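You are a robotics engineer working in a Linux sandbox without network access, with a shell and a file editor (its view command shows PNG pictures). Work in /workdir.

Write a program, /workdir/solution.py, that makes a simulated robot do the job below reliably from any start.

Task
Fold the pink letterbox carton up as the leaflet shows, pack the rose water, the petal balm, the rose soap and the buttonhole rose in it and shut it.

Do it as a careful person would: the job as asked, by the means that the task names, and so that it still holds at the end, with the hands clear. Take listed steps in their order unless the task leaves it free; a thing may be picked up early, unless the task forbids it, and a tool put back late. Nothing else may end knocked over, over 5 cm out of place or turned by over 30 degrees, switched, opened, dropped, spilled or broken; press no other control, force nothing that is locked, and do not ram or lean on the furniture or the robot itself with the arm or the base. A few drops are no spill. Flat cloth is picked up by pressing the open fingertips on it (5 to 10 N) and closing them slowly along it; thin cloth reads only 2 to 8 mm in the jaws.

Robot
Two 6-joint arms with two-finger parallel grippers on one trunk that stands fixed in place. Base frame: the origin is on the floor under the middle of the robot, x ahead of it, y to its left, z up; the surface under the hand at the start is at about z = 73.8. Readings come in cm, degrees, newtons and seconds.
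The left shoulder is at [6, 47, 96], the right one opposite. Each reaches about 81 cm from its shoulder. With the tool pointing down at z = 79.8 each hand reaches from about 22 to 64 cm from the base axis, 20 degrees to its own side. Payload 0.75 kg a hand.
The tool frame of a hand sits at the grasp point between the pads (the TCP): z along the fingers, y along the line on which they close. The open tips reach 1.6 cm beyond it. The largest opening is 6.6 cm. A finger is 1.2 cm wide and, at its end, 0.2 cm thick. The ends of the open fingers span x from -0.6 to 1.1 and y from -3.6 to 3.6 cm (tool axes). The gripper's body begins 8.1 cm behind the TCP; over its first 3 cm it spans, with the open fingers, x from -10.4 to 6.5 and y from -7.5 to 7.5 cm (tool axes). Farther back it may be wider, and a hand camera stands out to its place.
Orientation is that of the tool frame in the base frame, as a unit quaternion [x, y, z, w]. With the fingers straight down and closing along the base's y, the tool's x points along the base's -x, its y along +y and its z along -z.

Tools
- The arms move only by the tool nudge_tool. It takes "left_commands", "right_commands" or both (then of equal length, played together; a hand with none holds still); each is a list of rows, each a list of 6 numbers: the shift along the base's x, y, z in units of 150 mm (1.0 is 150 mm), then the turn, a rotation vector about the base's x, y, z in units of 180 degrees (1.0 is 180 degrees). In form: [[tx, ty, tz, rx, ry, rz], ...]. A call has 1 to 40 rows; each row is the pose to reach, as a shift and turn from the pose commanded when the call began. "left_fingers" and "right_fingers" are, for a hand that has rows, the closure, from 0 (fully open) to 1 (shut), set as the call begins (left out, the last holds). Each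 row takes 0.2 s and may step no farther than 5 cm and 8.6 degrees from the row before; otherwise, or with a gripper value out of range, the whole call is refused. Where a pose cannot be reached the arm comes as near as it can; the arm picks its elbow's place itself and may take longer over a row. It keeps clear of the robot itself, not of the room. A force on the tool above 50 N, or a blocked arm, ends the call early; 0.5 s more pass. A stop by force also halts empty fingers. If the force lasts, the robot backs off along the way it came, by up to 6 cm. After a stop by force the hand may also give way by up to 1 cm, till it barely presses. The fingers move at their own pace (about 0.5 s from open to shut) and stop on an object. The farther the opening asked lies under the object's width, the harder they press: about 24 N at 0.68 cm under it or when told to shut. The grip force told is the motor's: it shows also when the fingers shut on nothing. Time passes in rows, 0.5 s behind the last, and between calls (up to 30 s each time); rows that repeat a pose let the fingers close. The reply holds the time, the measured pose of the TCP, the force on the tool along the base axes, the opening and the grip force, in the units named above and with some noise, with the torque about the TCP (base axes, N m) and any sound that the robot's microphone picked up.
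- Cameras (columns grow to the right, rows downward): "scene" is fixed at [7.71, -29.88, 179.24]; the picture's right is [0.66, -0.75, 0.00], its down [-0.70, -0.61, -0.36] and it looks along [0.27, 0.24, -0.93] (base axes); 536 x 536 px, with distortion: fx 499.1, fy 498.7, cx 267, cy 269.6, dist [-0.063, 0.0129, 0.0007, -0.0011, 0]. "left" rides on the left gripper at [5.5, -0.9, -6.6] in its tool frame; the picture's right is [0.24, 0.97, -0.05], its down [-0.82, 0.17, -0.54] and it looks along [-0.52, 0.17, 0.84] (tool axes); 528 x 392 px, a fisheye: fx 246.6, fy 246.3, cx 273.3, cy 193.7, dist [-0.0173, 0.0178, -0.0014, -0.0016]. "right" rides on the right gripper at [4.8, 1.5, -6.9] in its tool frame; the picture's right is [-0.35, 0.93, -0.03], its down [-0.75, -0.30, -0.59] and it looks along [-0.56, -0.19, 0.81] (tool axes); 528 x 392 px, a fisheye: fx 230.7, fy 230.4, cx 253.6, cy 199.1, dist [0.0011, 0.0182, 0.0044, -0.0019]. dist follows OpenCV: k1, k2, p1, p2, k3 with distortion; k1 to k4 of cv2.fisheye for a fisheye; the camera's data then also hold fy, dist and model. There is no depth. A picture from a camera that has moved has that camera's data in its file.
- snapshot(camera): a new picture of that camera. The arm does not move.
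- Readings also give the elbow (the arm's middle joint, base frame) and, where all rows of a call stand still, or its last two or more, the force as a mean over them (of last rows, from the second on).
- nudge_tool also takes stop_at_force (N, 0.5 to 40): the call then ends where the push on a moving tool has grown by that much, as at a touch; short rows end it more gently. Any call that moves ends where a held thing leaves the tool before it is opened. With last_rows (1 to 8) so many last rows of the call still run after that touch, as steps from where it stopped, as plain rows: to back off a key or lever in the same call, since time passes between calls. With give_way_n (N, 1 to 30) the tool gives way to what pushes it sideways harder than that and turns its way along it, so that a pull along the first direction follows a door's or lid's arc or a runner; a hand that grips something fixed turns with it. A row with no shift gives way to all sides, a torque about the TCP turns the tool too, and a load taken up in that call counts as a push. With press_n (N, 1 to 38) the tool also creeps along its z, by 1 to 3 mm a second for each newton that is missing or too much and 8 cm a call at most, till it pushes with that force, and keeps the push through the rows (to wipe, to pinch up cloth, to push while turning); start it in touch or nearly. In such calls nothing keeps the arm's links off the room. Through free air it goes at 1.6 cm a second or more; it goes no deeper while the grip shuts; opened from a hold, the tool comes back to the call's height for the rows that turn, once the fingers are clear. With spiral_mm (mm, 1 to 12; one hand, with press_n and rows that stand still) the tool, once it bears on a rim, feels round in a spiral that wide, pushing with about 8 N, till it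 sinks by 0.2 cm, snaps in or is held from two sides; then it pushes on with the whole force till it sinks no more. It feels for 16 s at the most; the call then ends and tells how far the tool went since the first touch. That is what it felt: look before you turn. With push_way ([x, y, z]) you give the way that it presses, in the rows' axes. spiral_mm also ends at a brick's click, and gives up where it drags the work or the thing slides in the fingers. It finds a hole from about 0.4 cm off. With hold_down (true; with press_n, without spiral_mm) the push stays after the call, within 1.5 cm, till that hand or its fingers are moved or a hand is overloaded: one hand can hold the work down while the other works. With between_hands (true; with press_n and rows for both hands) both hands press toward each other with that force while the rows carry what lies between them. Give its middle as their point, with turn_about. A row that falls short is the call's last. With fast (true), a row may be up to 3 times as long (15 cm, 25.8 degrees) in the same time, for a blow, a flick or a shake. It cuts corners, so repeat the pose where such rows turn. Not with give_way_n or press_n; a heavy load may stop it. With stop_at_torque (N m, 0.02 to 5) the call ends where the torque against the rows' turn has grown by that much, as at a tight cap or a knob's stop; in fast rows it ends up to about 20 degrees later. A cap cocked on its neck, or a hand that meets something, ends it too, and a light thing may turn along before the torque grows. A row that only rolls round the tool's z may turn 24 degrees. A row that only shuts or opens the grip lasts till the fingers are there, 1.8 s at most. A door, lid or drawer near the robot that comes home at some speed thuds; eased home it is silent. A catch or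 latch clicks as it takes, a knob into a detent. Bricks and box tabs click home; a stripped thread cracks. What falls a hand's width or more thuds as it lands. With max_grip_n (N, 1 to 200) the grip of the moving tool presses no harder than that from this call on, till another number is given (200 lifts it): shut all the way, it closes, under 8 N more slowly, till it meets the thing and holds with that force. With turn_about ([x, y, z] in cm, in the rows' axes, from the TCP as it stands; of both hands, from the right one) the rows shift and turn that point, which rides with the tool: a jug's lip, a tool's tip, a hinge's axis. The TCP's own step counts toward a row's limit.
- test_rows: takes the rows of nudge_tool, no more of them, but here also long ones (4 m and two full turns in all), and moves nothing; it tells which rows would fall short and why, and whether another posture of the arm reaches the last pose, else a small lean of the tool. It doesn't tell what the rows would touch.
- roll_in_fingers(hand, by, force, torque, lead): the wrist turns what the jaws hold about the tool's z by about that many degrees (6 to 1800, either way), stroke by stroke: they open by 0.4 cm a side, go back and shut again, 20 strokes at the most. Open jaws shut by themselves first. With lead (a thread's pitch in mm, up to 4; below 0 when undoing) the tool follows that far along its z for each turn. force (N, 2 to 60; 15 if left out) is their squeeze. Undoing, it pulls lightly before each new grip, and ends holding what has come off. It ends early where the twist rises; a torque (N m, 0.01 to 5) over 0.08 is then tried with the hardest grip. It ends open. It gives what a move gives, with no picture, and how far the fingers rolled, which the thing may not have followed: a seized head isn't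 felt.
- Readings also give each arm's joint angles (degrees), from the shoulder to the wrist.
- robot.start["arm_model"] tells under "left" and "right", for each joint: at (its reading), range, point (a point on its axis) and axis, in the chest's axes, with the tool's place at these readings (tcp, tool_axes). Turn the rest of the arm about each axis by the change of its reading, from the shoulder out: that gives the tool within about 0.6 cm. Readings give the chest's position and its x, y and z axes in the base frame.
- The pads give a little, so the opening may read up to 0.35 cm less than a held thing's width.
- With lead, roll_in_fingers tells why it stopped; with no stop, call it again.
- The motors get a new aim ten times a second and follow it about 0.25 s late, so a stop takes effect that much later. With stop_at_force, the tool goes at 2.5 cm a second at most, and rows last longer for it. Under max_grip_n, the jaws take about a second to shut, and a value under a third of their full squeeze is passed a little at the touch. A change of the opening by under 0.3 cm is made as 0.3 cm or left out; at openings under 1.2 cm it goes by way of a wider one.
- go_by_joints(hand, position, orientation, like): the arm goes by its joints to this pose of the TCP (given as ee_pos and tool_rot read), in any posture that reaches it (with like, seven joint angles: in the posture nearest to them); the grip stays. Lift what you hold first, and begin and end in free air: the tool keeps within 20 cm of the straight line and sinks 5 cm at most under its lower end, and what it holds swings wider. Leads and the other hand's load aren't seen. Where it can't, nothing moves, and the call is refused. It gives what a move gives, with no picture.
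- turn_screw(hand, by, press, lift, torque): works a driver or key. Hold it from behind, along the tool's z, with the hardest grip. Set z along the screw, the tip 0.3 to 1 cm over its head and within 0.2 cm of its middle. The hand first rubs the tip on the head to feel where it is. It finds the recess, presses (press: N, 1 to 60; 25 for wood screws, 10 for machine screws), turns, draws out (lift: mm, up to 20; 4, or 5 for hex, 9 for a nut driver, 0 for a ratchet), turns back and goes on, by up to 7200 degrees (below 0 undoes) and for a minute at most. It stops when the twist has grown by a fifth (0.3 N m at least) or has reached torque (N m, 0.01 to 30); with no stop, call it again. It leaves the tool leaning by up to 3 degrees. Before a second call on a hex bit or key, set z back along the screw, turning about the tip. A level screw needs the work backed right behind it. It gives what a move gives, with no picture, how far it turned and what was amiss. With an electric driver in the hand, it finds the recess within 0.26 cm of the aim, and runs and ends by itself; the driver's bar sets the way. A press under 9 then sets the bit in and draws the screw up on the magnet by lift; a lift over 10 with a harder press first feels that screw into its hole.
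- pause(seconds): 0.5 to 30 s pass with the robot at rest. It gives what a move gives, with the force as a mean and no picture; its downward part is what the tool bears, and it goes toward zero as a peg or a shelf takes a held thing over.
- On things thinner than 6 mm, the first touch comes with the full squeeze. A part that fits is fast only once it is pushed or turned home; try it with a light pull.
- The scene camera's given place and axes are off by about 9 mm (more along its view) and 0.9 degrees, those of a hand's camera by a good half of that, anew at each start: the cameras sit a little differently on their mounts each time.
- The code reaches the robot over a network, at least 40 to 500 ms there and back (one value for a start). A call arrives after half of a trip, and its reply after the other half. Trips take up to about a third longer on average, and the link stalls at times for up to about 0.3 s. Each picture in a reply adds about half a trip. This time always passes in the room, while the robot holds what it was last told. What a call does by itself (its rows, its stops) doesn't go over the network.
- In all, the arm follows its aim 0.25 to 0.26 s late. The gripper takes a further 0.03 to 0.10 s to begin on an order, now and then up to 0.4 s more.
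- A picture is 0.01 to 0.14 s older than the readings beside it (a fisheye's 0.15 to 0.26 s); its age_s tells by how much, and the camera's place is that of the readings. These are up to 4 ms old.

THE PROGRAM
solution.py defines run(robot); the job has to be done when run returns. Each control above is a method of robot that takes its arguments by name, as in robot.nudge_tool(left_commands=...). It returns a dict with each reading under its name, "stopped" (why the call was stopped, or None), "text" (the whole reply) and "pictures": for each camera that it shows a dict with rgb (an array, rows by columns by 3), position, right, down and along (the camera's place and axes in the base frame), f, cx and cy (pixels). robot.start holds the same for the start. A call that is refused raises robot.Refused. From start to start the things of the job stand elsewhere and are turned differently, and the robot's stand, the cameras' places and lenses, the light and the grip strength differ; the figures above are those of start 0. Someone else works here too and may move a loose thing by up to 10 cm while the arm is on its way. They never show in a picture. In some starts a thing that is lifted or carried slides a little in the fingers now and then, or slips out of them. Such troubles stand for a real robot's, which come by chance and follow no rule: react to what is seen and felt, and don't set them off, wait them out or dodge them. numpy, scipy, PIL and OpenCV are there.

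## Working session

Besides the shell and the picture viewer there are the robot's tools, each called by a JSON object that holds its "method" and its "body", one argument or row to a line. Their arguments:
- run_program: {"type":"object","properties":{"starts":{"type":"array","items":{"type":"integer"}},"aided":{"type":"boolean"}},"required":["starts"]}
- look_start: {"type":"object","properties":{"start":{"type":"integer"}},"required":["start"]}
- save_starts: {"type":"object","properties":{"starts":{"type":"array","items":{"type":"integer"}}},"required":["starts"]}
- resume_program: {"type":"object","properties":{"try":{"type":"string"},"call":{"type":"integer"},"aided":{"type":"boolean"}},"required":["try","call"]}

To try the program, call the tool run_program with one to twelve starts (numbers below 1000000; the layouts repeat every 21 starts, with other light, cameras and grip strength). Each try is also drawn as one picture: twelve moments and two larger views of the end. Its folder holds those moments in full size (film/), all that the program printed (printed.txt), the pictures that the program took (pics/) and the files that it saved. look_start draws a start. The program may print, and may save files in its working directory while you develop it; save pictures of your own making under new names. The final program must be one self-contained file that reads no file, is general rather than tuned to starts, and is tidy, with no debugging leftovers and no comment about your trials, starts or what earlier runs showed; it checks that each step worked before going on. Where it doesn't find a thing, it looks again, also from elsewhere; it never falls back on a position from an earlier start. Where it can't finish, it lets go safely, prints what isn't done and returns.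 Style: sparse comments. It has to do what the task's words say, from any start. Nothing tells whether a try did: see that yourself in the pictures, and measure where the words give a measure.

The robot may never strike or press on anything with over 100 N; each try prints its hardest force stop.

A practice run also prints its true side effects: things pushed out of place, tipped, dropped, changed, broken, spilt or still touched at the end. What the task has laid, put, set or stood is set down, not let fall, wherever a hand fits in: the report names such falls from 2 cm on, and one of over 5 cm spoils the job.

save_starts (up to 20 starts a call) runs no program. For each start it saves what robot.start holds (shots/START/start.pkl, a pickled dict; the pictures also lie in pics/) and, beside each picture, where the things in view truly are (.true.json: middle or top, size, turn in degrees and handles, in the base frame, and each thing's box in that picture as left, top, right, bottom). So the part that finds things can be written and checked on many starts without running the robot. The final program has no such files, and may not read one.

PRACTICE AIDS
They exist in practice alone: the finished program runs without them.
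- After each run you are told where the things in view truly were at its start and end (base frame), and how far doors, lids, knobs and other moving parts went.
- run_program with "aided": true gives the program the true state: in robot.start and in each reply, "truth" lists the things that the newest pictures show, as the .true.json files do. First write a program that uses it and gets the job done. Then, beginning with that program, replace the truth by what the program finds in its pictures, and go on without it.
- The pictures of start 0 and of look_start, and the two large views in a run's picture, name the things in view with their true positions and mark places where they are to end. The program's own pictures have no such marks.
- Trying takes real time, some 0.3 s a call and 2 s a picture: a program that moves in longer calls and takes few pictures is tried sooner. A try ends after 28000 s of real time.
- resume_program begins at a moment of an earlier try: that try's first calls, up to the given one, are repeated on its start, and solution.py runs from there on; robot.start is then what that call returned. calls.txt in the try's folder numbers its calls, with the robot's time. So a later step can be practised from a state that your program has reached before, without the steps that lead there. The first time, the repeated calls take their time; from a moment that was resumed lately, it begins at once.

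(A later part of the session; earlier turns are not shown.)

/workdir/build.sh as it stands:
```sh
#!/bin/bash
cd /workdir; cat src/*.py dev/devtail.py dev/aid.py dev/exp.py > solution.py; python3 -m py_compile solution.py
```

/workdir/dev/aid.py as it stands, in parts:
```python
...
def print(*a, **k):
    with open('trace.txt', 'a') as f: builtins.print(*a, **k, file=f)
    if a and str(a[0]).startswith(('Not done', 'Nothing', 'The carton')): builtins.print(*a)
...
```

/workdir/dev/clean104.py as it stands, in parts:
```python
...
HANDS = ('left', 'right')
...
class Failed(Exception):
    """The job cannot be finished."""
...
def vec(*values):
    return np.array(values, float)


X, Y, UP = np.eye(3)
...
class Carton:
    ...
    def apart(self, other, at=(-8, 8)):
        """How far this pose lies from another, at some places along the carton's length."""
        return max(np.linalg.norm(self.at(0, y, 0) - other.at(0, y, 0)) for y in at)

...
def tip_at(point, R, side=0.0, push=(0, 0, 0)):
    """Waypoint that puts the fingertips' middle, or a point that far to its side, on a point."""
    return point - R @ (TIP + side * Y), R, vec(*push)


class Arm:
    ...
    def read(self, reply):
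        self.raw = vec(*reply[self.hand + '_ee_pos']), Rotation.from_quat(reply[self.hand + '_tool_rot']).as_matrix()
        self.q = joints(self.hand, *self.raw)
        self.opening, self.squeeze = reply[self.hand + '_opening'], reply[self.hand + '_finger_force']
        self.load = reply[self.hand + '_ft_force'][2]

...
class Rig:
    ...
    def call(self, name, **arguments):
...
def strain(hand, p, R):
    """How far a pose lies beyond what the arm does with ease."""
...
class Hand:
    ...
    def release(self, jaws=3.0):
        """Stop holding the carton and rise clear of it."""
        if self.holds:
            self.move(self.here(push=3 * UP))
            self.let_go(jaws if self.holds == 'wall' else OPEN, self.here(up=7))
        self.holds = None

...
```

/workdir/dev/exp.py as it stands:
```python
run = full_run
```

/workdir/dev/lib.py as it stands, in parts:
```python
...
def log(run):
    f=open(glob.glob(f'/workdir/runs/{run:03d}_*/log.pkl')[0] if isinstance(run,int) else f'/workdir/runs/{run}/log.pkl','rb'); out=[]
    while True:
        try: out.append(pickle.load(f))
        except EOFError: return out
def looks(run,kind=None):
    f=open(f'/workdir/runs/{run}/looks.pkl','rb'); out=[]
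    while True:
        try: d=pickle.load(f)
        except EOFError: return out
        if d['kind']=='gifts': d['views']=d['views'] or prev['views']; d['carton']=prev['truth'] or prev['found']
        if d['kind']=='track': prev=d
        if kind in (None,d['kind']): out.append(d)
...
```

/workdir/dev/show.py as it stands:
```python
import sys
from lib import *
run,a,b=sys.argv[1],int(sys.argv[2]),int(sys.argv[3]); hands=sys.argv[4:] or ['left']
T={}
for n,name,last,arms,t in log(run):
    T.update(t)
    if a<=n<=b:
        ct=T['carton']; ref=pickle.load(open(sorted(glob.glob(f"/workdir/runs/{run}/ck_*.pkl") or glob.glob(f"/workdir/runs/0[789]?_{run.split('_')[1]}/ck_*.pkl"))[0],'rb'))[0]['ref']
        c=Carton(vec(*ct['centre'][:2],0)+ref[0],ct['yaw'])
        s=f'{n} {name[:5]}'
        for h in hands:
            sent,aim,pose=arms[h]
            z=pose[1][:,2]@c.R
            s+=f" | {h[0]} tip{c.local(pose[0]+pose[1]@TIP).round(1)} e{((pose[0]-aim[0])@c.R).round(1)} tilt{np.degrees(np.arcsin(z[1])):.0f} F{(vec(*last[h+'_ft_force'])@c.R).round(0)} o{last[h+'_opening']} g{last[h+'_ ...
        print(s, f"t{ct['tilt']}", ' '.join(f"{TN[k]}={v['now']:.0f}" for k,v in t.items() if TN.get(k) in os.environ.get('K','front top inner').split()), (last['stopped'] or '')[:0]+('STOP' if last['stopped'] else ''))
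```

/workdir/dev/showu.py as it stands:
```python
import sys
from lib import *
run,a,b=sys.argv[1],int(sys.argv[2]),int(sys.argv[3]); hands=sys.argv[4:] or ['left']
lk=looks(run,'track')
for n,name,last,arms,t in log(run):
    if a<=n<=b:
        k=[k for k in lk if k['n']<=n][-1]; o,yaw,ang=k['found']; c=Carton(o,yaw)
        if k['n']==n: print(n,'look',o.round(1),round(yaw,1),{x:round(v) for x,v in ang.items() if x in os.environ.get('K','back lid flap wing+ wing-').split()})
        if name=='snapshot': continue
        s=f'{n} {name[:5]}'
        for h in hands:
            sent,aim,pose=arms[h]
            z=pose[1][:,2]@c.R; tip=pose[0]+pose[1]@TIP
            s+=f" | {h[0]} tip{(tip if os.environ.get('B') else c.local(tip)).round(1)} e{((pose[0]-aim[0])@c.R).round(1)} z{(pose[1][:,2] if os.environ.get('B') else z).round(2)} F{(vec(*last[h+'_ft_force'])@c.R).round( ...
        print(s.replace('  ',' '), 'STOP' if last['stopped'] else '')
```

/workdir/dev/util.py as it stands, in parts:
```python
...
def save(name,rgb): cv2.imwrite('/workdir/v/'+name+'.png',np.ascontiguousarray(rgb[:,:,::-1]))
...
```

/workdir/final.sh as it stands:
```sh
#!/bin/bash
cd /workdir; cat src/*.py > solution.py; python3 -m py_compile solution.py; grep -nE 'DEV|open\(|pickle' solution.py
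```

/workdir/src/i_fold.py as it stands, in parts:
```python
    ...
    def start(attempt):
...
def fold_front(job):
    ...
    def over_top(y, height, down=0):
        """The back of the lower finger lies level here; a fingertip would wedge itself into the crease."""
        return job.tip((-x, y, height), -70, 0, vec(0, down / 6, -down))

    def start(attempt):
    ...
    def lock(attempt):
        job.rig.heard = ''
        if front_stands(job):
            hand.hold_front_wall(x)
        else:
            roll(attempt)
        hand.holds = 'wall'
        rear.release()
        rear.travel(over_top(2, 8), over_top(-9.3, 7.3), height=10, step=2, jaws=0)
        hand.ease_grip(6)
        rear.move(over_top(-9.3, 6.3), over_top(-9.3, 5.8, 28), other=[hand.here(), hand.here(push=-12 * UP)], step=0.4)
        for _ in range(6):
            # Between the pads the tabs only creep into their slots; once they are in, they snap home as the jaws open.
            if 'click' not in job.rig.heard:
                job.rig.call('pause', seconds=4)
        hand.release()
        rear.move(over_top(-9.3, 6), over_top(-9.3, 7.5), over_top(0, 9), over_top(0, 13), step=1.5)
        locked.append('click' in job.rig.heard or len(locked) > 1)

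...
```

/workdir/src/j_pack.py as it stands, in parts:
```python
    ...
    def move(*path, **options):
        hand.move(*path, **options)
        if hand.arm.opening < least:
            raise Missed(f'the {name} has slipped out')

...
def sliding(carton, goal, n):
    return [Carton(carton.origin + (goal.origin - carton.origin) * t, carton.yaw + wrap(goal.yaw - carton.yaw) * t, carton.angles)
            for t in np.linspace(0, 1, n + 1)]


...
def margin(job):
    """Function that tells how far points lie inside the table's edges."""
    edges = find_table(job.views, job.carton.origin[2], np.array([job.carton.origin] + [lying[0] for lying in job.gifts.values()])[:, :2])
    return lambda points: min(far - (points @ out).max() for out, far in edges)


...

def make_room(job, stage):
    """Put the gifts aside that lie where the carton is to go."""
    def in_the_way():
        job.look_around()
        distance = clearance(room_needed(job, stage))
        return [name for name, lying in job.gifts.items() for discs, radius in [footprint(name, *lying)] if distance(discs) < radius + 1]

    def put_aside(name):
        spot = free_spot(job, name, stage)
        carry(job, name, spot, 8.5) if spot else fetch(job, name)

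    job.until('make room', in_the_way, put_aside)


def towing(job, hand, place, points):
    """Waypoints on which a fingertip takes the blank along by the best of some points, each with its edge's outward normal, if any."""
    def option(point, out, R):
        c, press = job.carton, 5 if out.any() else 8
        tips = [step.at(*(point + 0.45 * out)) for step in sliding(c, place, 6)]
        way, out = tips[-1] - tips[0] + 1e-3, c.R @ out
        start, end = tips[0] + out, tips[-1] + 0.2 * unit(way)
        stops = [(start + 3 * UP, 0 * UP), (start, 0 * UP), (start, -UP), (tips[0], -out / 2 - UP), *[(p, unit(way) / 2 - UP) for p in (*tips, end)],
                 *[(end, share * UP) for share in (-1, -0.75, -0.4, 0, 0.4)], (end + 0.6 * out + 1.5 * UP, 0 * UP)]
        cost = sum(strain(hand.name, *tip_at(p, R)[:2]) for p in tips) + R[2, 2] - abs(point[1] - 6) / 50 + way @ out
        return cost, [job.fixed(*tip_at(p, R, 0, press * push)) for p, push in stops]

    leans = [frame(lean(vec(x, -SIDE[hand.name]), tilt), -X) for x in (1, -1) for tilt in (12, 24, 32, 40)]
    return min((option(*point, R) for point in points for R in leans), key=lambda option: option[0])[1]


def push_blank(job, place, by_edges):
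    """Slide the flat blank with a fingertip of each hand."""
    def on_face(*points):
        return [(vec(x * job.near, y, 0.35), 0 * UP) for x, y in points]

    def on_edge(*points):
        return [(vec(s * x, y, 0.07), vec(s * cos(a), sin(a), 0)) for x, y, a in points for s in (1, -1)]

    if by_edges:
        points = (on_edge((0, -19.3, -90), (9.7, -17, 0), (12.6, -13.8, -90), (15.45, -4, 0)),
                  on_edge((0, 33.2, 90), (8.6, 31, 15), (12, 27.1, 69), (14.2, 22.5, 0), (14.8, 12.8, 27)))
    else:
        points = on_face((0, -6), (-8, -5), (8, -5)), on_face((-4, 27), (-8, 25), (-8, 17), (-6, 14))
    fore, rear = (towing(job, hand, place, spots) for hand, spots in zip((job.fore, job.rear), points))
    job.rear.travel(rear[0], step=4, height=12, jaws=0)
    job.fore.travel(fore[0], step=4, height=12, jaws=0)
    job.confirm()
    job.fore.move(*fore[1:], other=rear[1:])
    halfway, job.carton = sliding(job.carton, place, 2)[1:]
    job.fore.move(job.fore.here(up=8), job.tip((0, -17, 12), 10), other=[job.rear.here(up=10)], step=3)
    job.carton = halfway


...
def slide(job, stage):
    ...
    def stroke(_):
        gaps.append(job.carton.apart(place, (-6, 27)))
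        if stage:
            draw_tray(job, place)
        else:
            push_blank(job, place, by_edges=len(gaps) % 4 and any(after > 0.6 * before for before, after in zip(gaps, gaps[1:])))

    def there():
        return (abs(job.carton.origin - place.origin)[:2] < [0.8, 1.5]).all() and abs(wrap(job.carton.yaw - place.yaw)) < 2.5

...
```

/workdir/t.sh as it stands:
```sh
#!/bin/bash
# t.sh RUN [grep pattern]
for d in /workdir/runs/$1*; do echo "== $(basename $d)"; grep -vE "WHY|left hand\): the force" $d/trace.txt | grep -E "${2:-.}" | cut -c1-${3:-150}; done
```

View /workdir/runs/104_start2117/film.png

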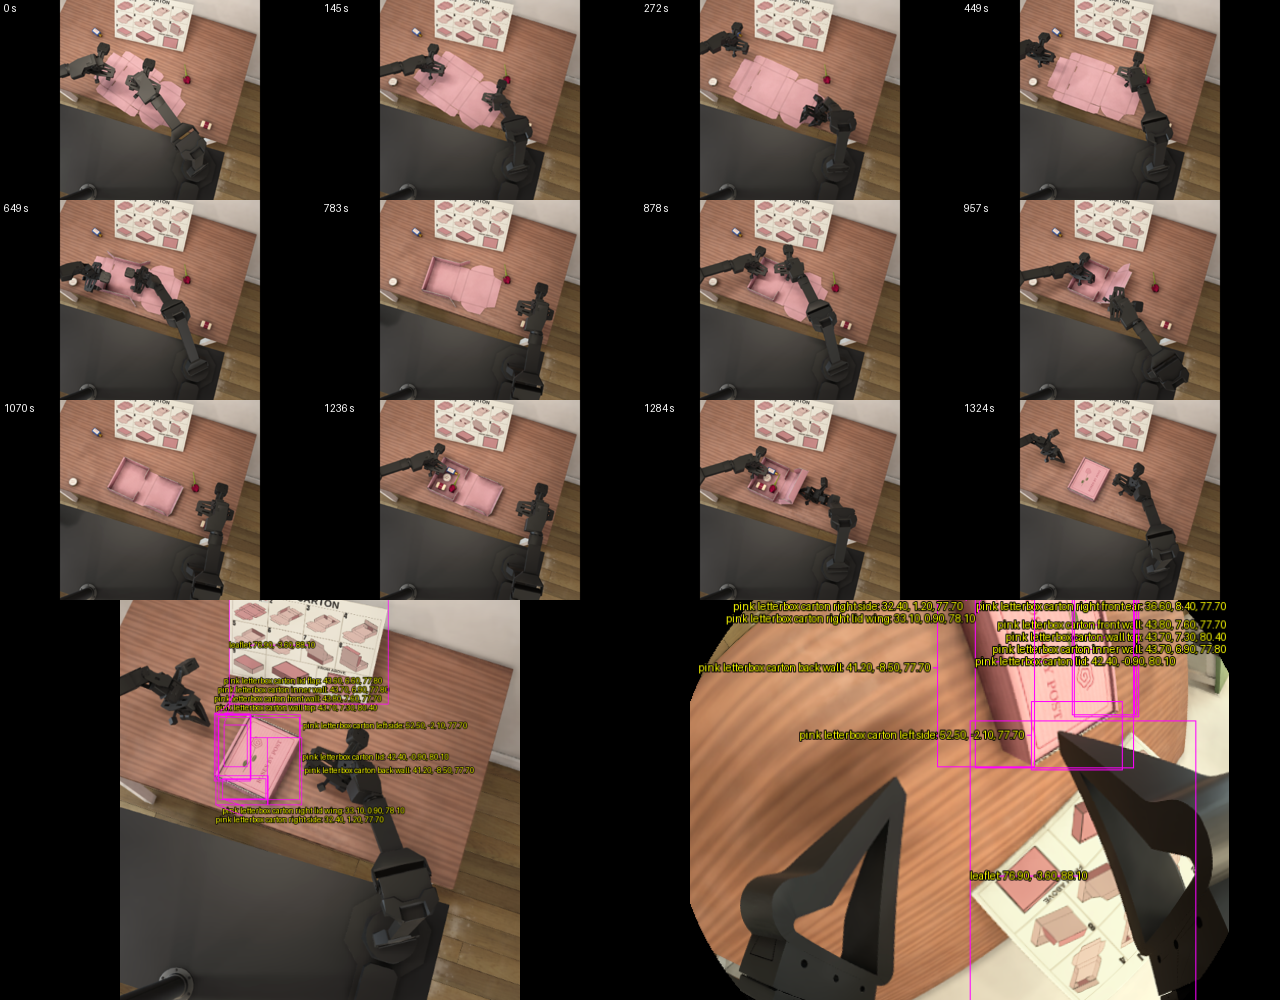

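```bash
cd /workdir; python3 - <<'E'
def rep(f,old,new):
    s=open(f).read(); assert s.count(old)==1,(f,old); open(f,'w').write(s.replace(old,new))
f='src/j_pack.py'
rep(f,"for step in sliding(c, place, 6)]\n        way,","for step in sliding(c, place, 2 + int(c.apart(place, (-6, 27)) / 0.7))]\n        way,")
rep(f,"cost = sum(strain(hand.name, *tip_at(p, R)[:2]) for p in tips) +","cost = 7 * np.mean([strain(hand.name, *tip_at(p, R)[:2]) for p in tips]) +")
rep(f,"""    job.fore.move(*fore[1:], other=rear[1:])
""","""    tow(job, fore[1:], rear[1:])
""")
rep(f,"""def push_blank(""",'''def tow(job, fore, rear):
    """Take both hands along their waypoints one by one, raising a fingertip as soon as it begins to jam on the table."""
    lifts = np.zeros(2)
    for stops in zip(fore, rear):
        first, second = [(p + lift * UP, R, push) for (p, R, push), lift in zip(stops, lifts)]
        job.fore.move(first, other=[second])
        excess = vec(*[hand.arm.load + hand.arm.force[2] - 5 for hand in (job.fore, job.rear)])
        lifts = np.clip(lifts + excess.clip(-4) / 50, 0, 1.2)


def push_blank(''')
E
cp dev/exp.py dev/exp_base.py; cat >> dev/exp.py <<'E'
_ff = fold_front
def fold_front(job):
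    _ff(job); raise Failed('dev stop')
E
./build.sh
```

```text
(no output)
```

{"method": "run_program", "body": {
  "starts": [2117,2109,213,120],
  "aided": true
}}

```text
start 2117: the program ran to its end; ended at 622 s after 341 calls; force stops 1, the hardest at 50 N; side effects: none; picture: runs/105_start2117/film.png
truly, at the start (base frame, cm): pink letterbox carton middle [41.4, -0.9, 75.0], turned 161.0 degrees; rose water middle [65.5, 27.5, 76.1], turned -113.0 degrees; pink letterbox carton inside top [41.3, -1.0, 75.2], turned 161.0 degrees; petal balm middle [44.8, 22.6, 76.1], turned -112.0 degrees; rose soap middle [29.9, -48.7, 76.0], turned -95.0 degrees; buttonhole rose middle [54.7, -30.8, 77.7], turned -64.0 degrees; pink letterbox carton right front ear middle [32.7, 13.4, 75.0], turned to -0.0 degrees (shut 90.0, open 0.0); pink letterbox carton right side middle [29.2, 3.2, 75.0], turned to 0.0 degrees (shut 90.0, open 0.0); pink letterbox carton back wall middle [37.9, -11.1, 75.0], turned to -0.0 degrees (shut 90.0, open 0.0); pink letterbox carton front wall middle [44.9, 9.4, 75.0], turned to -0.0 degrees (shut 90.0, open 0.0); pink letterbox carton lid middle [34.6, -20.9, 75.0], turned to 0.0 degrees (shut 90.0, open 0.0); pink letterbox carton wall top middle [45.8, 12.2, 75.0], turned to -0.0 degrees (shut 90.0, open 0.0); pink letterbox carton right back ear middle [25.8, -7.0, 75.0], turned to 0.0 degrees (shut 90.0, open 0.0); pink letterbox carton right lid wing middle [23.4, -17.5, 75.0], turned to 0.0 degrees (shut 90.0, open 0.0); pink letterbox carton inner wall middle [46.7, 15.0, 75.0], turned to -0.0 degrees (shut 90.0, open 0.0); pink letterbox carton lid flap middle [31.5, -30.2, 75.0], turned to 0.0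 degrees (shut 90.0, open 0.0)
truly, at the end (base frame, cm): pink letterbox carton middle [42.7, 3.9, 75.0], turned -180.0 degrees; rose water middle [65.5, 27.5, 76.1], turned -113.0 degrees; pink letterbox carton inside top [42.7, 3.8, 75.2], turned -180.0 degrees; petal balm middle [46.6, 35.9, 76.1], turned -72.0 degrees; rose soap middle [29.9, -48.7, 76.0], turned -95.0 degrees; buttonhole rose middle [54.7, -30.8, 77.7], turned -64.0 degrees; pink letterbox carton wall top middle [42.6, 11.8, 80.3], turned to 86.6 degrees (shut 90.0, open 0.0); pink letterbox carton front wall middle [42.6, 12.1, 77.7], turned to 89.5 degrees (shut 90.0, open 0.0); pink letterbox carton inner wall middle [42.7, 11.4, 77.7], turned to 92.7 degrees (shut 90.0, open 0.0); pink letterbox carton left side middle [52.9, 4.0, 77.7], turned to 89.1 degrees (shut 90.0, open 0.0); pink letterbox carton right side middle [32.5, 3.9, 77.7], turned to 89.1 degrees (shut 90.0, open 0.0); pink letterbox carton right back ear middle [30.7, -6.2, 77.6], turned to -40.4 degrees (shut 90.0, open 0.0); pink letterbox carton back wall middle [42.8, -6.9, 75.0], turned to -0.2 degrees (shut 90.0, open 0.0); pink letterbox carton left back ear middle [54.7, -6.2, 77.6], turned to -34.6 degrees (shut 90.0, open 0.0); pink letterbox carton right lid wing middle [31.2, -17.6, 75.0], turned to 0.1 degrees (shut 90.0, open 0.0); pink letterbox carton lid middle [42.9, -17.2, 75.0], turned to 0.1 degrees (shut 90.0, open 0.0)
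truly, parts that move: pink letterbox carton right front ear turns from 90 (shut) to 0 (open) degrees: -0 at the start, -67.5 to 148.5 on the way, 89.6 at the end; pink letterbox carton right side turns from 90 (shut) to 0 (open) degrees: 0 at the start, 0 to 159.6 on the way, 89.1 at the end; pink letterbox carton back wall turns from 90 (shut) to 0 (open) degrees: -0 at the start, -0.4 to 0.2 on the way, -0.2 at the end; pink letterbox carton front wall turns from 90 (shut) to 0 (open) degrees: -0 at the start, -0 to 90.7 on the way, 89.5 at the end; pink letterbox carton lid turns from 90 (shut) to 0 (open) degrees: 0 at the start, -0.2 to 0.1 on the way, 0.1 at the end; pink letterbox carton wall top turns from 90 (shut) to 0 (open) degrees: -0 at the start, -0 to 86.6 on the way, 86.6 at the end; pink letterbox carton right back ear turns from 90 (shut) to 0 (open) degrees: 0 at the start, -74.1 to 0.7 on the way, -40.4 at the end; pink letterbox carton right lid wing turns from 90 (shut) to 0 (open) degrees: 0 at the start, 0 to 0.1 on the way, 0.1 at the end
Not done: folding the carton, packing the gifts, shutting the lid (dev stop).

start 2109: the program ran to its end; ended at 565 s after 268 calls; force stops 0; side effects: none; picture: runs/105_start2109/film.png
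truly, at the start (base frame, cm): pink letterbox carton middle [42.8, -3.1, 74.4], turned 163.0 degrees; rose water middle [53.6, 34.4, 75.5], turned -56.0 degrees; pink letterbox carton inside top [42.7, -3.2, 74.5], turned 163.0 degrees; petal balm middle [45.5, -41.1, 75.3], turned 11.0 degrees; rose soap middle [30.5, 31.4, 75.3], turned 170.0 degrees; buttonhole rose middle [58.3, -35.6, 77.0], turned -98.0 degrees; pink letterbox carton right front ear middle [33.6, 10.9, 74.4], turned to -0.0 degrees (shut 90.0, open 0.0); pink letterbox carton right back ear middle [27.4, -9.7, 74.4], turned to 0.0 degrees (shut 90.0, open 0.0); pink letterbox carton right lid wing middle [25.4, -20.2, 74.4], turned to 0.0 degrees (shut 90.0, open 0.0); pink letterbox carton right side middle [30.5, 0.6, 74.4], turned to 0.0 degrees (shut 90.0, open 0.0); pink letterbox carton back wall middle [39.7, -13.4, 74.4], turned to -0.0 degrees (shut 90.0, open 0.0); pink letterbox carton wall top middle [46.8, 10.2, 74.4], turned to -0.0 degrees (shut 90.0, open 0.0); pink letterbox carton inner wall middle [47.6, 13.0, 74.4], turned to -0.0 degrees (shut 90.0, open 0.0); pink letterbox carton front wall middle [45.9, 7.3, 74.4], turned to -0.0 degrees (shut 90.0, open 0.0); pink letterbox carton lid middle [36.7, -23.3, 74.4], turned to 0.0 degrees (shut 90.0, open 0.0); pink letterbox carton lid flap middle [33.9, -32.7, 74.4], turned to 0.0 degrees (shut 90.0, open 0.0)
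truly, at the end (base frame, cm): pink letterbox carton middle [42.5, 4.6, 74.4], turned -177.0 degrees; rose water middle [53.6, 34.4, 75.5], turned -56.0 degrees; pink letterbox carton inside top [42.6, 4.4, 74.5], turned -177.0 degrees; petal balm middle [45.5, -41.1, 75.3], turned 11.0 degrees; rose soap middle [30.5, 31.4, 75.3], turned 170.0 degrees; buttonhole rose middle [58.3, -35.6, 77.0], turned -98.0 degrees; pink letterbox carton wall top middle [42.1, 12.4, 79.7], turned to 89.6 degrees (shut 90.0, open 0.0); pink letterbox carton front wall middle [42.1, 12.8, 77.0], turned to 89.5 degrees (shut 90.0, open 0.0); pink letterbox carton inner wall middle [42.1, 12.1, 77.1], turned to 89.6 degrees (shut 90.0, open 0.0); pink letterbox carton left side middle [52.7, 5.2, 77.0], turned to 89.2 degrees (shut 90.0, open 0.0); pink letterbox carton right side middle [32.4, 4.0, 77.0], turned to 90.0 degrees (shut 90.0, open 0.0); pink letterbox carton right back ear middle [31.1, -6.2, 77.0], turned to -40.0 degrees (shut 90.0, open 0.0); pink letterbox carton back wall middle [43.2, -6.2, 74.4], turned to -0.1 degrees (shut 90.0, open 0.0); pink letterbox carton left back ear middle [55.1, -4.8, 77.0], turned to -36.7 degrees (shut 90.0, open 0.0); pink letterbox carton right lid wing middle [32.1, -17.5, 74.4], turned to 0.0 degrees (shut 90.0, open 0.0); pink letterbox carton lid middle [43.8, -16.5, 74.4], turned to 0.0 degrees (shut 90.0, open 0.0)
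truly, parts that move: pink letterbox carton right front ear turns from 90 (shut) to 0 (open) degrees: -0 at the start, -66.3 to 149.6 on the way, 89.6 at the end; pink letterbox carton right back ear turns from 90 (shut) to 0 (open) degrees: 0 at the start, -73 to 0.8 on the way, -40 at the end; pink letterbox carton right lid wing turns from 90 (shut) to 0 (open) degrees: 0 at the start, 0 to 0 on the way, 0 at the end; pink letterbox carton right side turns from 90 (shut) to 0 (open) degrees: 0 at the start, 0 to 159.3 on the way, 90 at the end; pink letterbox carton back wall turns from 90 (shut) to 0 (open) degrees: -0 at the start, -0.5 to 0.2 on the way, -0.1 at the end; pink letterbox carton wall top turns from 90 (shut) to 0 (open) degrees: -0 at the start, -0 to 89.7 on the way, 89.6 at the end; pink letterbox carton inner wall turns from 90 (shut) to 0 (open) degrees: -0 at the start, -0 to 120.2 on the way, 89.6 at the end; pink letterbox carton front wall turns from 90 (shut) to 0 (open) degrees: -0 at the start, -0 to 90.8 on the way, 89.5 at the end
Not done: folding the carton, packing the gifts, shutting the lid (dev stop).

start 213: the program ran to its end; ended at 591 s after 295 calls; force stops 0; side effects: none; picture: runs/105_start213/film.png
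truly, at the start (base frame, cm): pink letterbox carton middle [36.4, -15.2, 73.6], turned 149.0 degrees; rose water middle [44.1, 21.2, 74.7], turned -162.0 degrees; pink letterbox carton inside top [36.4, -15.4, 73.8], turned 149.0 degrees; petal balm middle [32.8, 20.6, 74.7], turned -156.0 degrees; rose soap middle [23.6, -54.5, 74.6], turned -84.0 degrees; buttonhole rose middle [48.1, -55.6, 76.1], turned -109.0 degrees; pink letterbox carton right front ear middle [31.1, 0.6, 73.6], turned to -0.0 degrees (shut 90.0, open 0.0); pink letterbox carton right side middle [25.5, -8.6, 73.6], turned to 0.0 degrees (shut 90.0, open 0.0); pink letterbox carton front wall middle [42.1, -6.0, 73.6], turned to -0.0 degrees (shut 90.0, open 0.0); pink letterbox carton wall top middle [43.6, -3.4, 73.6], turned to -0.0 degrees (shut 90.0, open 0.0); pink letterbox carton inner wall middle [45.1, -0.9, 73.6], turned to -0.0 degrees (shut 90.0, open 0.0); pink letterbox carton right back ear middle [19.9, -17.8, 73.6], turned to 0.0 degrees (shut 90.0, open 0.0); pink letterbox carton back wall middle [30.8, -24.5, 73.6], turned to -0.0 degrees (shut 90.0, open 0.0); pink letterbox carton left lid wing middle [35.4, -39.7, 73.6], turned to 0.0 degrees (shut 90.0, open 0.0); pink letterbox carton left front ear middle [53.0, -12.7, 73.6], turned to -0.0 degrees (shut 90.0, open 0.0); pink letterbox carton left side middle [47.4, -21.9, 73.6], turned to 0.0 degrees (shut 90.0, open 0.0)
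truly, at the end (base frame, cm): pink letterbox carton middle [41.8, 4.5, 73.6], turned -178.0 degrees; rose water middle [52.9, 29.7, 74.7], turned -23.0 degrees; pink letterbox carton inside top [41.8, 4.4, 73.8], turned -178.0 degrees; petal balm middle [32.5, 29.8, 74.7], turned -116.0 degrees; rose soap middle [23.6, -54.5, 74.6], turned -84.0 degrees; buttonhole rose middle [48.1, -55.6, 76.1], turned -109.0 degrees; pink letterbox carton wall top middle [41.4, 12.4, 78.9], turned to 93.9 degrees (shut 90.0, open 0.0); pink letterbox carton front wall middle [41.4, 12.7, 76.3], turned to 89.5 degrees (shut 90.0, open 0.0); pink letterbox carton inner wall middle [41.5, 12.0, 76.3], turned to 85.3 degrees (shut 90.0, open 0.0); pink letterbox carton left side middle [51.9, 4.9, 76.3], turned to 90.0 degrees (shut 90.0, open 0.0); pink letterbox carton right side middle [31.7, 4.1, 76.3], turned to 91.4 degrees (shut 90.0, open 0.0); pink letterbox carton right back ear middle [30.2, -6.0, 76.3], turned to -40.1 degrees (shut 90.0, open 0.0); pink letterbox carton back wall middle [42.2, -6.3, 73.6], turned to -0.1 degrees (shut 90.0, open 0.0); pink letterbox carton left back ear middle [54.1, -5.1, 76.3], turned to -37.2 degrees (shut 90.0, open 0.0); pink letterbox carton right lid wing middle [30.9, -17.4, 73.6], turned to 0.0 degrees (shut 90.0, open 0.0); pink letterbox carton lid middle [42.6, -16.6, 73.6], turned to 0.1 degrees (shut 90.0, open 0.0)
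truly, parts that move: pink letterbox carton right front ear turns from 90 (shut) to 0 (open) degrees: -0 at the start, -67.9 to 94.1 on the way, 89.6 at the end; pink letterbox carton right side turns from 90 (shut) to 0 (open) degrees: 0 at the start, 0 to 159.3 on the way, 91.4 at the end; pink letterbox carton front wall turns from 90 (shut) to 0 (open) degrees: -0 at the start, -0 to 90.5 on the way, 89.5 at the end; pink letterbox carton wall top turns from 90 (shut) to 0 (open) degrees: -0 at the start, -0 to 98.1 on the way, 93.9 at the end; pink letterbox carton inner wall turns from 90 (shut) to 0 (open) degrees: -0 at the start, -0 to 113.4 on the way, 85.3 at the end; pink letterbox carton right back ear turns from 90 (shut) to 0 (open) degrees: 0 at the start, -73.1 to 0.6 on the way, -40.1 at the end; pink letterbox carton back wall turns from 90 (shut) to 0 (open) degrees: -0 at the start, -0.5 to 0.3 on the way, -0.1 at the end; pink letterbox carton left lid wing turns from 90 (shut) to 0 (open) degrees: 0 at the start, 0 to 0 on the way, 0 at the end
Not done: folding the carton, packing the gifts, shutting the lid (dev stop).

start 120: the program ran to its end; ended at 536 s after 297 calls; force stops 0; side effects: none; picture: runs/105_start120/film.png
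truly, at the start (base frame, cm): pink letterbox carton middle [41.9, -0.3, 73.9], turned -159.0 degrees; rose water middle [38.0, 29.8, 75.0], turned -14.0 degrees; pink letterbox carton inside top [41.9, -0.4, 74.0], turned -159.0 degrees; petal balm middle [35.1, 39.8, 75.0], turned 62.0 degrees; rose soap middle [61.5, -33.2, 74.9], turned 167.0 degrees; buttonhole rose middle [48.0, -44.7, 76.7], turned -100.0 degrees; pink letterbox carton wall top middle [36.9, 12.6, 73.9], turned to -0.0 degrees (shut 90.0, open 0.0); pink letterbox carton front wall middle [38.0, 9.8, 73.9], turned to -0.0 degrees (shut 90.0, open 0.0); pink letterbox carton inner wall middle [35.9, 15.4, 73.9], turned to -0.0 degrees (shut 90.0, open 0.0); pink letterbox carton right back ear middle [33.8, -14.9, 73.9], turned to 0.0 degrees (shut 90.0, open 0.0); pink letterbox carton left front ear middle [50.0, 14.3, 73.9], turned to -0.0 degrees (shut 90.0, open 0.0); pink letterbox carton right lid wing middle [38.6, -24.5, 73.9], turned to 0.0 degrees (shut 90.0, open 0.0); pink letterbox carton back wall middle [45.7, -10.4, 73.9], turned to -0.0 degrees (shut 90.0, open 0.0); pink letterbox carton lid middle [49.4, -20.0, 73.9], turned to 0.0 degrees (shut 90.0, open 0.0); pink letterbox carton right front ear middle [26.1, 5.2, 73.9], turned to -0.0 degrees (shut 90.0, open 0.0); pink letterbox carton left side middle [53.8, 4.3, 73.9], turned to 0.0 degrees (shut 90.0, open 0.0)
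truly, at the end (base frame, cm): pink letterbox carton middle [41.6, 4.4, 73.9], turned -179.0 degrees; rose water middle [33.0, 31.9, 75.0], turned 8.0 degrees; pink letterbox carton inside top [41.6, 4.2, 74.0], turned -179.0 degrees; petal balm middle [35.1, 39.8, 75.0], turned 62.0 degrees; rose soap middle [61.5, -33.2, 74.9], turned 167.0 degrees; buttonhole rose middle [48.0, -44.7, 76.7], turned -100.0 degrees; pink letterbox carton wall top middle [41.5, 12.3, 79.2], turned to 90.2 degrees (shut 90.0, open 0.0); pink letterbox carton front wall middle [41.5, 12.6, 76.6], turned to 89.5 degrees (shut 90.0, open 0.0); pink letterbox carton inner wall middle [41.5, 11.9, 76.6], turned to 89.0 degrees (shut 90.0, open 0.0); pink letterbox carton left side middle [51.8, 4.6, 76.6], turned to 89.2 degrees (shut 90.0, open 0.0); pink letterbox carton right side middle [31.5, 4.2, 76.6], turned to 89.8 degrees (shut 90.0, open 0.0); pink letterbox carton right back ear middle [29.7, -5.9, 76.5], turned to -40.6 degrees (shut 90.0, open 0.0); pink letterbox carton back wall middle [41.8, -6.4, 73.9], turned to -0.1 degrees (shut 90.0, open 0.0); pink letterbox carton left back ear middle [53.7, -5.5, 76.5], turned to -36.3 degrees (shut 90.0, open 0.0); pink letterbox carton right lid wing middle [30.3, -17.3, 73.9], turned to 0.0 degrees (shut 90.0, open 0.0); pink letterbox carton lid middle [42.0, -16.7, 73.9], turned to 0.1 degrees (shut 90.0, open 0.0)
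truly, parts that move: pink letterbox carton wall top turns from 90 (shut) to 0 (open) degrees: -0 at the start, -0 to 90.2 on the way, 90.2 at the end; pink letterbox carton front wall turns from 90 (shut) to 0 (open) degrees: -0 at the start, -0 to 90.5 on the way, 89.5 at the end; pink letterbox carton inner wall turns from 90 (shut) to 0 (open) degrees: -0 at the start, -0 to 111 on the way, 89 at the end; pink letterbox carton right back ear turns from 90 (shut) to 0 (open) degrees: 0 at the start, -74.4 to 1.2 on the way, -40.6 at the end; pink letterbox carton left front ear turns from 90 (shut) to 0 (open) degrees: -0 at the start, -60.8 to 149.1 on the way, 89.6 at the end; pink letterbox carton right lid wing turns from 90 (shut) to 0 (open) degrees: 0 at the start, 0 to 0 on the way, 0 at the end; pink letterbox carton back wall turns from 90 (shut) to 0 (open) degrees: -0 at the start, -0.2 to 0.8 on the way, -0.1 at the end; pink letterbox carton lid turns from 90 (shut) to 0 (open) degrees: 0 at the start, -0.1 to 0.1 on the way, 0.1 at the end
Not done: folding the carton, packing the gifts, shutting the lid (dev stop).
```

```bash
cd /workdir; ./t.sh 105 'slide|lock|!!|jaws' 130; cd dev; export OMP_NUM_THREADS=1 OPENBLAS_NUM_THREADS=1; cat > tows.py <<'E'
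import sys
from lib import *
for run in sys.argv[1:]:
    out=[];mx=[0,0];n=0
    for k,name,last,arms,t in log(run):
        if name=='nudge_tool' and k>46 and all(last[h+'_opening']<0.2 for h in HANDS) and all(arms[h][1][0][2]<79 for h in HANDS):
            n+=1; mx=[max(m,last[h+'_ft_force'][2]) for m,h in zip(mx,HANDS)]
        elif n: out.append(f'{k-n}-{k}:{mx[0]:.0f}/{mx[1]:.0f}'); mx=[0,0]; n=0
    print(run,*out)
E
python3 tows.py 105_start2117 105_start2109 105_start213 105_start120
```

```text
== 105_start120
  !! 56 {'stopped in row 6 (left hand)': 'the held thing left the tool; the commanded pose is now the measured one'}
180s slide the cart [121] c41.8,-0.2 y-159  a0.73 
216s slide the cart [157] c41.8,2.1 y178  a0.73 
242s slide the cart [182] c41.5,4.2 y-180  a0.71 
  !! 283 {'heard': 'click, click'}
522s lock the front [289] c41.6,4.4 y-179 front=90 inner=89 fe-=90 side-=89 fe+=90 top=90 a0.56 
== 105_start2109
148s slide the cart [86] c42.8,-3.0 y163  a0.75 
194s slide the cart [123] c40.9,2.9 y176  a0.78 
233s slide the cart [151] c42.5,4.3 y-177  a0.77 
  !! 254 {'heard': 'click, click'}
549s lock the front [260] c42.5,4.6 y-177 front=90 inner=90 fe-=90 side-=89 fe+=90 side+=90 top=90 a0.61 
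== 105_start2117
159s slide the cart [101] c41.5,-0.6 y162  a0.70 
  !! 117 {'stopped in row 1 (right hand)': 'the force on the tool passed its limit at 50 N (the readings are from after the stop);
slide the carton into reach: stopped in row 1 (right hand): the force on the tool passed its limit at 50 N (the readings are from 
198s slide the cart [128] c40.2,0.6 y167  a0.72 
234s slide the cart [161] c39.7,1.4 y171  a0.76 
268s slide the cart [192] c39.9,1.6 y172  a0.74 
305s slide the cart [223] c42.7,3.8 y180  a0.71 
  !! 327 {'heard': 'click, click'}
607s lock the front [333] c42.7,3.9 y-180 front=90 inner=93 fe-=90 side-=89 fe+=90 top=87 a0.58 
== 105_start213
make room: the jaws shut to 0.0 cm
247s slide the cart [154] c42.1,4.1 y175  a0.66 
276s slide the cart [179] c41.8,4.3 y-179  a0.69 
  !! 274 {'stopped in row 3 (left hand)': 'the held thing left the tool; the commanded pose is now the measured one'}
  !! 281 {'heard': 'click, click'}
575s lock the front [287] c41.8,4.5 y-178 front=90 inner=85 fe-=90 fe+=90 side+=91 top=94 a0.57 
105_start2117 71-98:14/24 107-119:13/16 134-158:15/18 167-189:19/21 198-220:9/20
105_start2109 55-83:13/14 91-120:10/15 128-148:14/7
105_start213 102-151:12/11 159-176:9/10
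105_start120 90-118:16/15 126-154:11/11 162-179:10/18
```

```bash
cd /workdir/dev; export OMP_NUM_THREADS=1 OPENBLAS_NUM_THREADS=1; K="" python3 showu.py 105_start2117 72 158 right | sed 's/ o0.*//; s/nudge | r //' | awk '($1<95 && $1%4==0) || ($1>107 && $1<118) || ($1>134 && $1%2==0 && $1<154)'; K="" python3 showu.py 105_start2117 108 117 left | sed 's/ o0.*//; s/nudge | //' | awk '$1%3==0'
```

```text
72 tip[-4. 27.  0.3] e[ 0. -0. -0.] z[-0.1 -0.19 -0.98] F[-2. -2. 12.]
76 tip[-4. 26.9 0.3] e[ 0.9 0.7 -0.1] z[-0.07 -0.16 -0.98] F[22. 22. 24.]
80 tip[-6.3 25.  0.3] e[ 0.6 0.6 -0.1] z[-0.08 -0.17 -0.98] F[18. 19. 21.]
84 tip[-8.3 22.8 0.4] e[ 0.3 0.4 -0.2] z[-0.08 -0.17 -0.98] F[12. 12. 11.]
88 tip[-10.2 20.7  0.4] e[ 0.2 0.4 -0.2] z[-0.08 -0.17 -0.98] F[11. 13. 11.]
92 tip[-11.1 19.5  0.3] e[ 0.3 0.5 -0.3] z[-0.08 -0.17 -0.98] F[ 9. 12. 10.]
108 tip[ 9.7 31.2 0.1] e[-0.3 -0.1 0. ] z[ 0.56 -0.3 -0.77] F[ 4. 3. 10.]
109 tip[ 9.4 31.2 0.1] e[0.3 0.1 0. ] z[ 0.58 -0.28 -0.77] F[15. 5. 11.]
110 tip[ 9.1 31.2 0.1] e[0.1 0. 0. ] z[ 0.58 -0.29 -0.76] F[8. 3. 5.]
111 tip[ 8.8 31.  0.1] e[0.3 0. 0. ] z[ 0.58 -0.29 -0.76] F[13. 5. 10.]
112 tip[ 8.4 30.9 0.1] e[0.5 0.1 0. ] z[ 0.58 -0.28 -0.76] F[16. 6. 13.]
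113 tip[ 8.4 30.9 0.1] e[ 1.1 0.2 -0. ] z[ 0.6 -0.27 -0.76] F[21. 8. 16.]
114 tip[ 8.4 30.9 0.2] e[ 1.6 0.4 -0.1] z[ 0.61 -0.26 -0.75] F[29. 8. 12.]
115 tip[ 8.3 30.9 0.2] e[ 2.2 0.6 -0.2] z[ 0.62 -0.24 -0.74] F[34. 10. 13.]
116 tip[ 8.3 30.9 0.2] e[ 2.8 0.8 -0.2] z[ 0.64 -0.24 -0.73] F[40. 12. 15.]
117 tip[ 8.4 30.7 0.3] e[ 3.4 0.8 -0.2] z[ 0.65 -0.23 -0.73] F[-2. -2. 4.]
136 tip[ 9.3 31.1 0.3] e[ 0.2 -0.  0.2] z[ 0.55 -0.34 -0.76] F[13. 7. 16.]
138 tip[ 8.1 30.8 0.5] e[-0.3 -0.1 0.3] z[ 0.53 -0.35 -0.77] F[ 7. 5. 18.]
140 tip[ 7.8 30.7 0.5] e[0.6 0.1 0.1] z[ 0.56 -0.33 -0.76] F[15. 7. 13.]
142 tip[ 6.4 30.3 0.5] e[ 0.4 0.1 -0. ] z[ 0.55 -0.33 -0.76] F[15. 6. 12.]
144 tip[ 4.8 29.7 0.5] e[ 0.1 -0.  0. ] z[ 0.54 -0.34 -0.77] F[11. 4. 9.]
146 tip[ 4. 29.4 0.5] e[0.4 0.2 0. ] z[ 0.56 -0.33 -0.76] F[17. 8. 14.]
148 tip[ 2.4 28.9 0.5] e[0.1 0.1 0. ] z[ 0.54 -0.34 -0.77] F[12. 6. 8.]
150 tip[ 1.1 28.3 0.5] e[ 0.  0.1 -0. ] z[ 0.54 -0.34 -0.77] F[6. 2. 4.]
152 tip[ 0.8 28.2 0.5] e[-0.1 0.1 0. ] z[ 0.54 -0.34 -0.77] F[8. 4. 9.]
108 l tip[-11. -17. -0.] e[ 0.1 0. -0.1] z[-0.18 0.1 -0.98] F[-7. -0. 13.]
111 l tip[ -9.7 -17.5  0. ] e[ 0. -0. -0.1] z[-0.18 0.1 -0.98] F[-18.  6.  1.]
114 l tip[ -8.3 -19.  0. ] e[ 0.1 0.1 -0.1] z[-0.18 0.1 -0.98] F[-14.  5.  0.]
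117 l tip[ -7.1 -20.5  0.1] e[ 0.1 0. -0. ] z[-0.18 0.1 -0.98] F[ 7. -2. -0.]
```

```bash
cd /workdir; python3 - <<'E'
from PIL import Image
import glob
fs=[f for f in sorted(glob.glob('runs/105_start2117/pics/1[0-3]*_*.png')) if 'left' not in f]
print([f.split('/')[-1] for f in fs])
pick=[f for f in fs if f.split('/')[-1][:3] in ('104','106')]
ims=[Image.open(f).convert('RGB') for f in pick]
o=Image.new('RGB',(sum(i.width for i in ims),536)); x=0
for i in ims: o.paste(i,(x,0)); x+=i.width
o.save('v/t.png')
E
```

```text
['118_scene.png', '120_right.png', '124_scene.png', '126_right.png']Traceback (most recent call last):
    fh = fp.fileno()
         ^^^^^^^^^
AttributeError: '_idat' object has no attribute 'fileno'

During handling of the above exception, another exception occurred:

Traceback (most recent call last):
  File "<stdin>", line 9, in <module>
ValueError: cannot write empty image
```

View /workdir/v/t.png

```bash
cd /workdir/dev; export OMP_NUM_THREADS=1; python3 - <<'E'
from lib import *
from PIL import Image
k=[k for k in looks('105_start2117','track') if 102<k['n']<110][0]
a,b=k['views'][0]['rgb'],k['views'][2]['rgb']
a=cv2.resize(a[220:416,260:456],None,fx=2,fy=2,interpolation=cv2.INTER_CUBIC)
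Image.fromarray(np.hstack([a,b])).save('/workdir/v/t.png')
E
```

```text
(no output)
```

View /workdir/v/t.png

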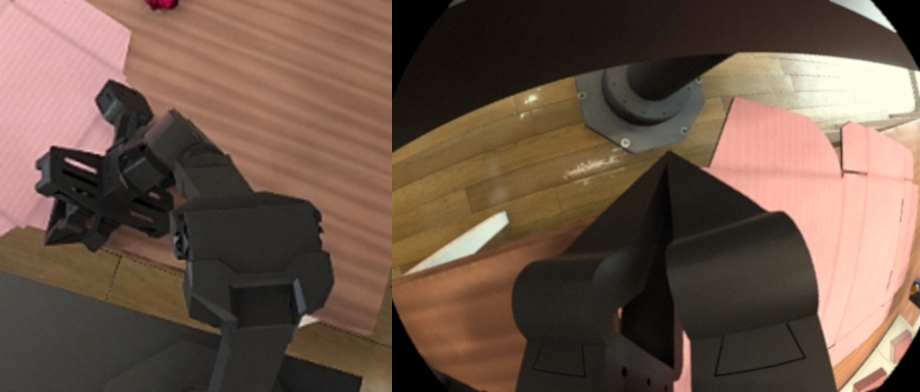

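```bash
cd /workdir; cd dev; export OMP_NUM_THREADS=1; for a in "105_start2117 323 329" "105_start2109 251 256" "105_start213 278 283"; do K="top" python3 show.py $a right | sed 's/ o0.0 g[0-9.]* t/ t/'; done
```

```text
323 nudge | r tip[0.1 6.  7.5] e[-0.  -0.1 -0.1] tilt-35 F[-0. -0. -5.] o6.6 g0.0 t0 top=58 
324 nudge | r tip[ 6.8 -9.4  7.1] e[ 0.   0.  -0.2] tilt-70 F[5. 7. 4.] t0 top=59 
325 nudge | r tip[ 6.7 -9.5  7.1] e[-0.1 -0.1 -0.2] tilt-70 F[6. 8. 4.] t0 top=59 
326 nudge | r tip[ 6.9 -9.4  6. ] e[-0.  -0.1  0.2] tilt-70 F[ 2.  3. 29.] t0 top=73 
327 pause | r tip[ 7.  -9.4  5.9] e[ 0.  -0.1  0.1] tilt-70 F[ 5.  5. 29.] t0 top=83 
328 nudge | r tip[ 7.  -9.4  5.8] e[ 0.  -0.1  0.1] tilt-70 F[ 6.  3. 31.] t0 top=85 
329 nudge | r tip[ 7.  -9.4  5.8] e[ 0.  -0.1  0. ] tilt-70 F[ 5.  4. 28.] t0 top=86 
251 nudge | r tip[ 6.9 -9.1  7.1] e[ 0.1  0.  -0.2] tilt-70 F[7. 9. 4.] t0 top=57 
252 nudge | r tip[ 7.1 -9.1  7.1] e[ 0.1  0.  -0.2] tilt-70 F[7. 9. 5.] t0 top=58 
253 nudge | r tip[ 7.1 -9.2  6. ] e[ 0.2 -0.   0.2] tilt-70 F[ 9.  9. 32.] t0 top=67 
254 pause | r tip[ 7.1 -9.   5.8] e[0.1 0.  0. ] tilt-70 F[ 8.  6. 31.] t0 top=82 
255 nudge | r tip[ 7.1 -9.   5.8] e[0.2 0.  0. ] tilt-70 F[ 7.  7. 32.] t0 top=83 
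256 nudge | r tip[ 7.1 -9.   5.8] e[ 0.2  0.1 -0. ] tilt-70 F[ 7.  7. 31.] t0 top=90 
278 nudge | r tip[0.4 6.2 7.2] e[ 0.3  0.1 -0.4] tilt-35 F[ 0.  1. -5.] o6.6 g0.0 t0 top=67 
279 nudge | r tip[ 7.2 -9.2  6.7] e[ 0.2  0.2 -0.6] tilt-70 F[6. 9. 4.] t0 top=67 
280 nudge | r tip[ 7.1 -9.3  6.7] e[ 0.2  0.1 -0.6] tilt-70 F[ 7. 10.  5.] t0 top=67 
281 nudge | r tip[ 7.3 -9.3  5.5] e[ 0.2  0.1 -0.3] tilt-70 F[ 2.  3. 31.] t0 top=95 
282 nudge | r tip[ 7.3 -9.3  5.5] e[ 0.2  0.  -0.3] tilt-70 F[ 2.  3. 30.] t0 top=95 
283 nudge | r tip[ 7.3 -9.3  5.5] e[ 0.2  0.  -0.3] tilt-70 F[ 3.  3. 31.] t0 top=95 
```

```bash
cd /workdir; python3 - <<'E'
def rep(f,old,new):
    s=open(f).read(); assert s.count(old)==1,(f,old); open(f,'w').write(s.replace(old,new))
f='src/j_pack.py'
rep(f,"def towing(job, hand, place, points):","def towing(job, hand, place, points, inside):")
rep(f,"""        cost = 7 * np.mean([strain(hand.name, *tip_at(p, R)[:2]) for p in tips]) + R[2, 2] - abs(point[1] - 6) / 50 + way @ out
""","""        gain = min(-way @ out, -way @ out * np.clip(inside(start[None, :2]) / 2, 0.2, 1))
        cost = 7 * np.mean([strain(hand.name, *tip_at(p, R)[:2]) for p in tips]) + R[2, 2] - abs(point[1] - 6) / 50 - gain
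""")
rep(f,"def push_blank(job, place, by_edges):","def push_blank(job, place, inside, by_edges):")
rep(f,"towing(job, hand, place, spots) for","towing(job, hand, place, spots, inside) for")
rep(f,"push_blank(job, place, by_edges=","push_blank(job, place, inside, by_edges=")
rep(f,"""    make_room(job, stage)
    if not there():
""","""    make_room(job, stage)
    inside = margin(job)
    if not there():
""")
rep(f,"""        excess = vec(*[hand.arm.load + hand.arm.force[2] - 5 for hand in (job.fore, job.rear)])
        lifts = np.clip(lifts + excess.clip(-4) / 50, 0, 1.2)
""","""        strains = [max(arm.load + arm.force[2] - 5, 25 * (np.linalg.norm(arm.lag) - 1), -4) for arm in (job.fore.arm, job.rear.arm)]
        lifts = np.clip(lifts + vec(*strains) / 50, 0, 2)
""")
rep('src/i_fold.py',"""        hand.release()
        rear.move(over_top(-9.3, 6),""","""        hand.release()
        job.rig.call('pause', seconds=6)
        rear.move(over_top(-9.3, 6),""")
E
cp dev/exp_base.py dev/exp.py; cat >> dev/exp.py <<'E'
_ff = fold_front
def fold_front(job):
    _ff(job); raise Failed('dev stop')
E
./build.sh
```

```text
(no output)
```

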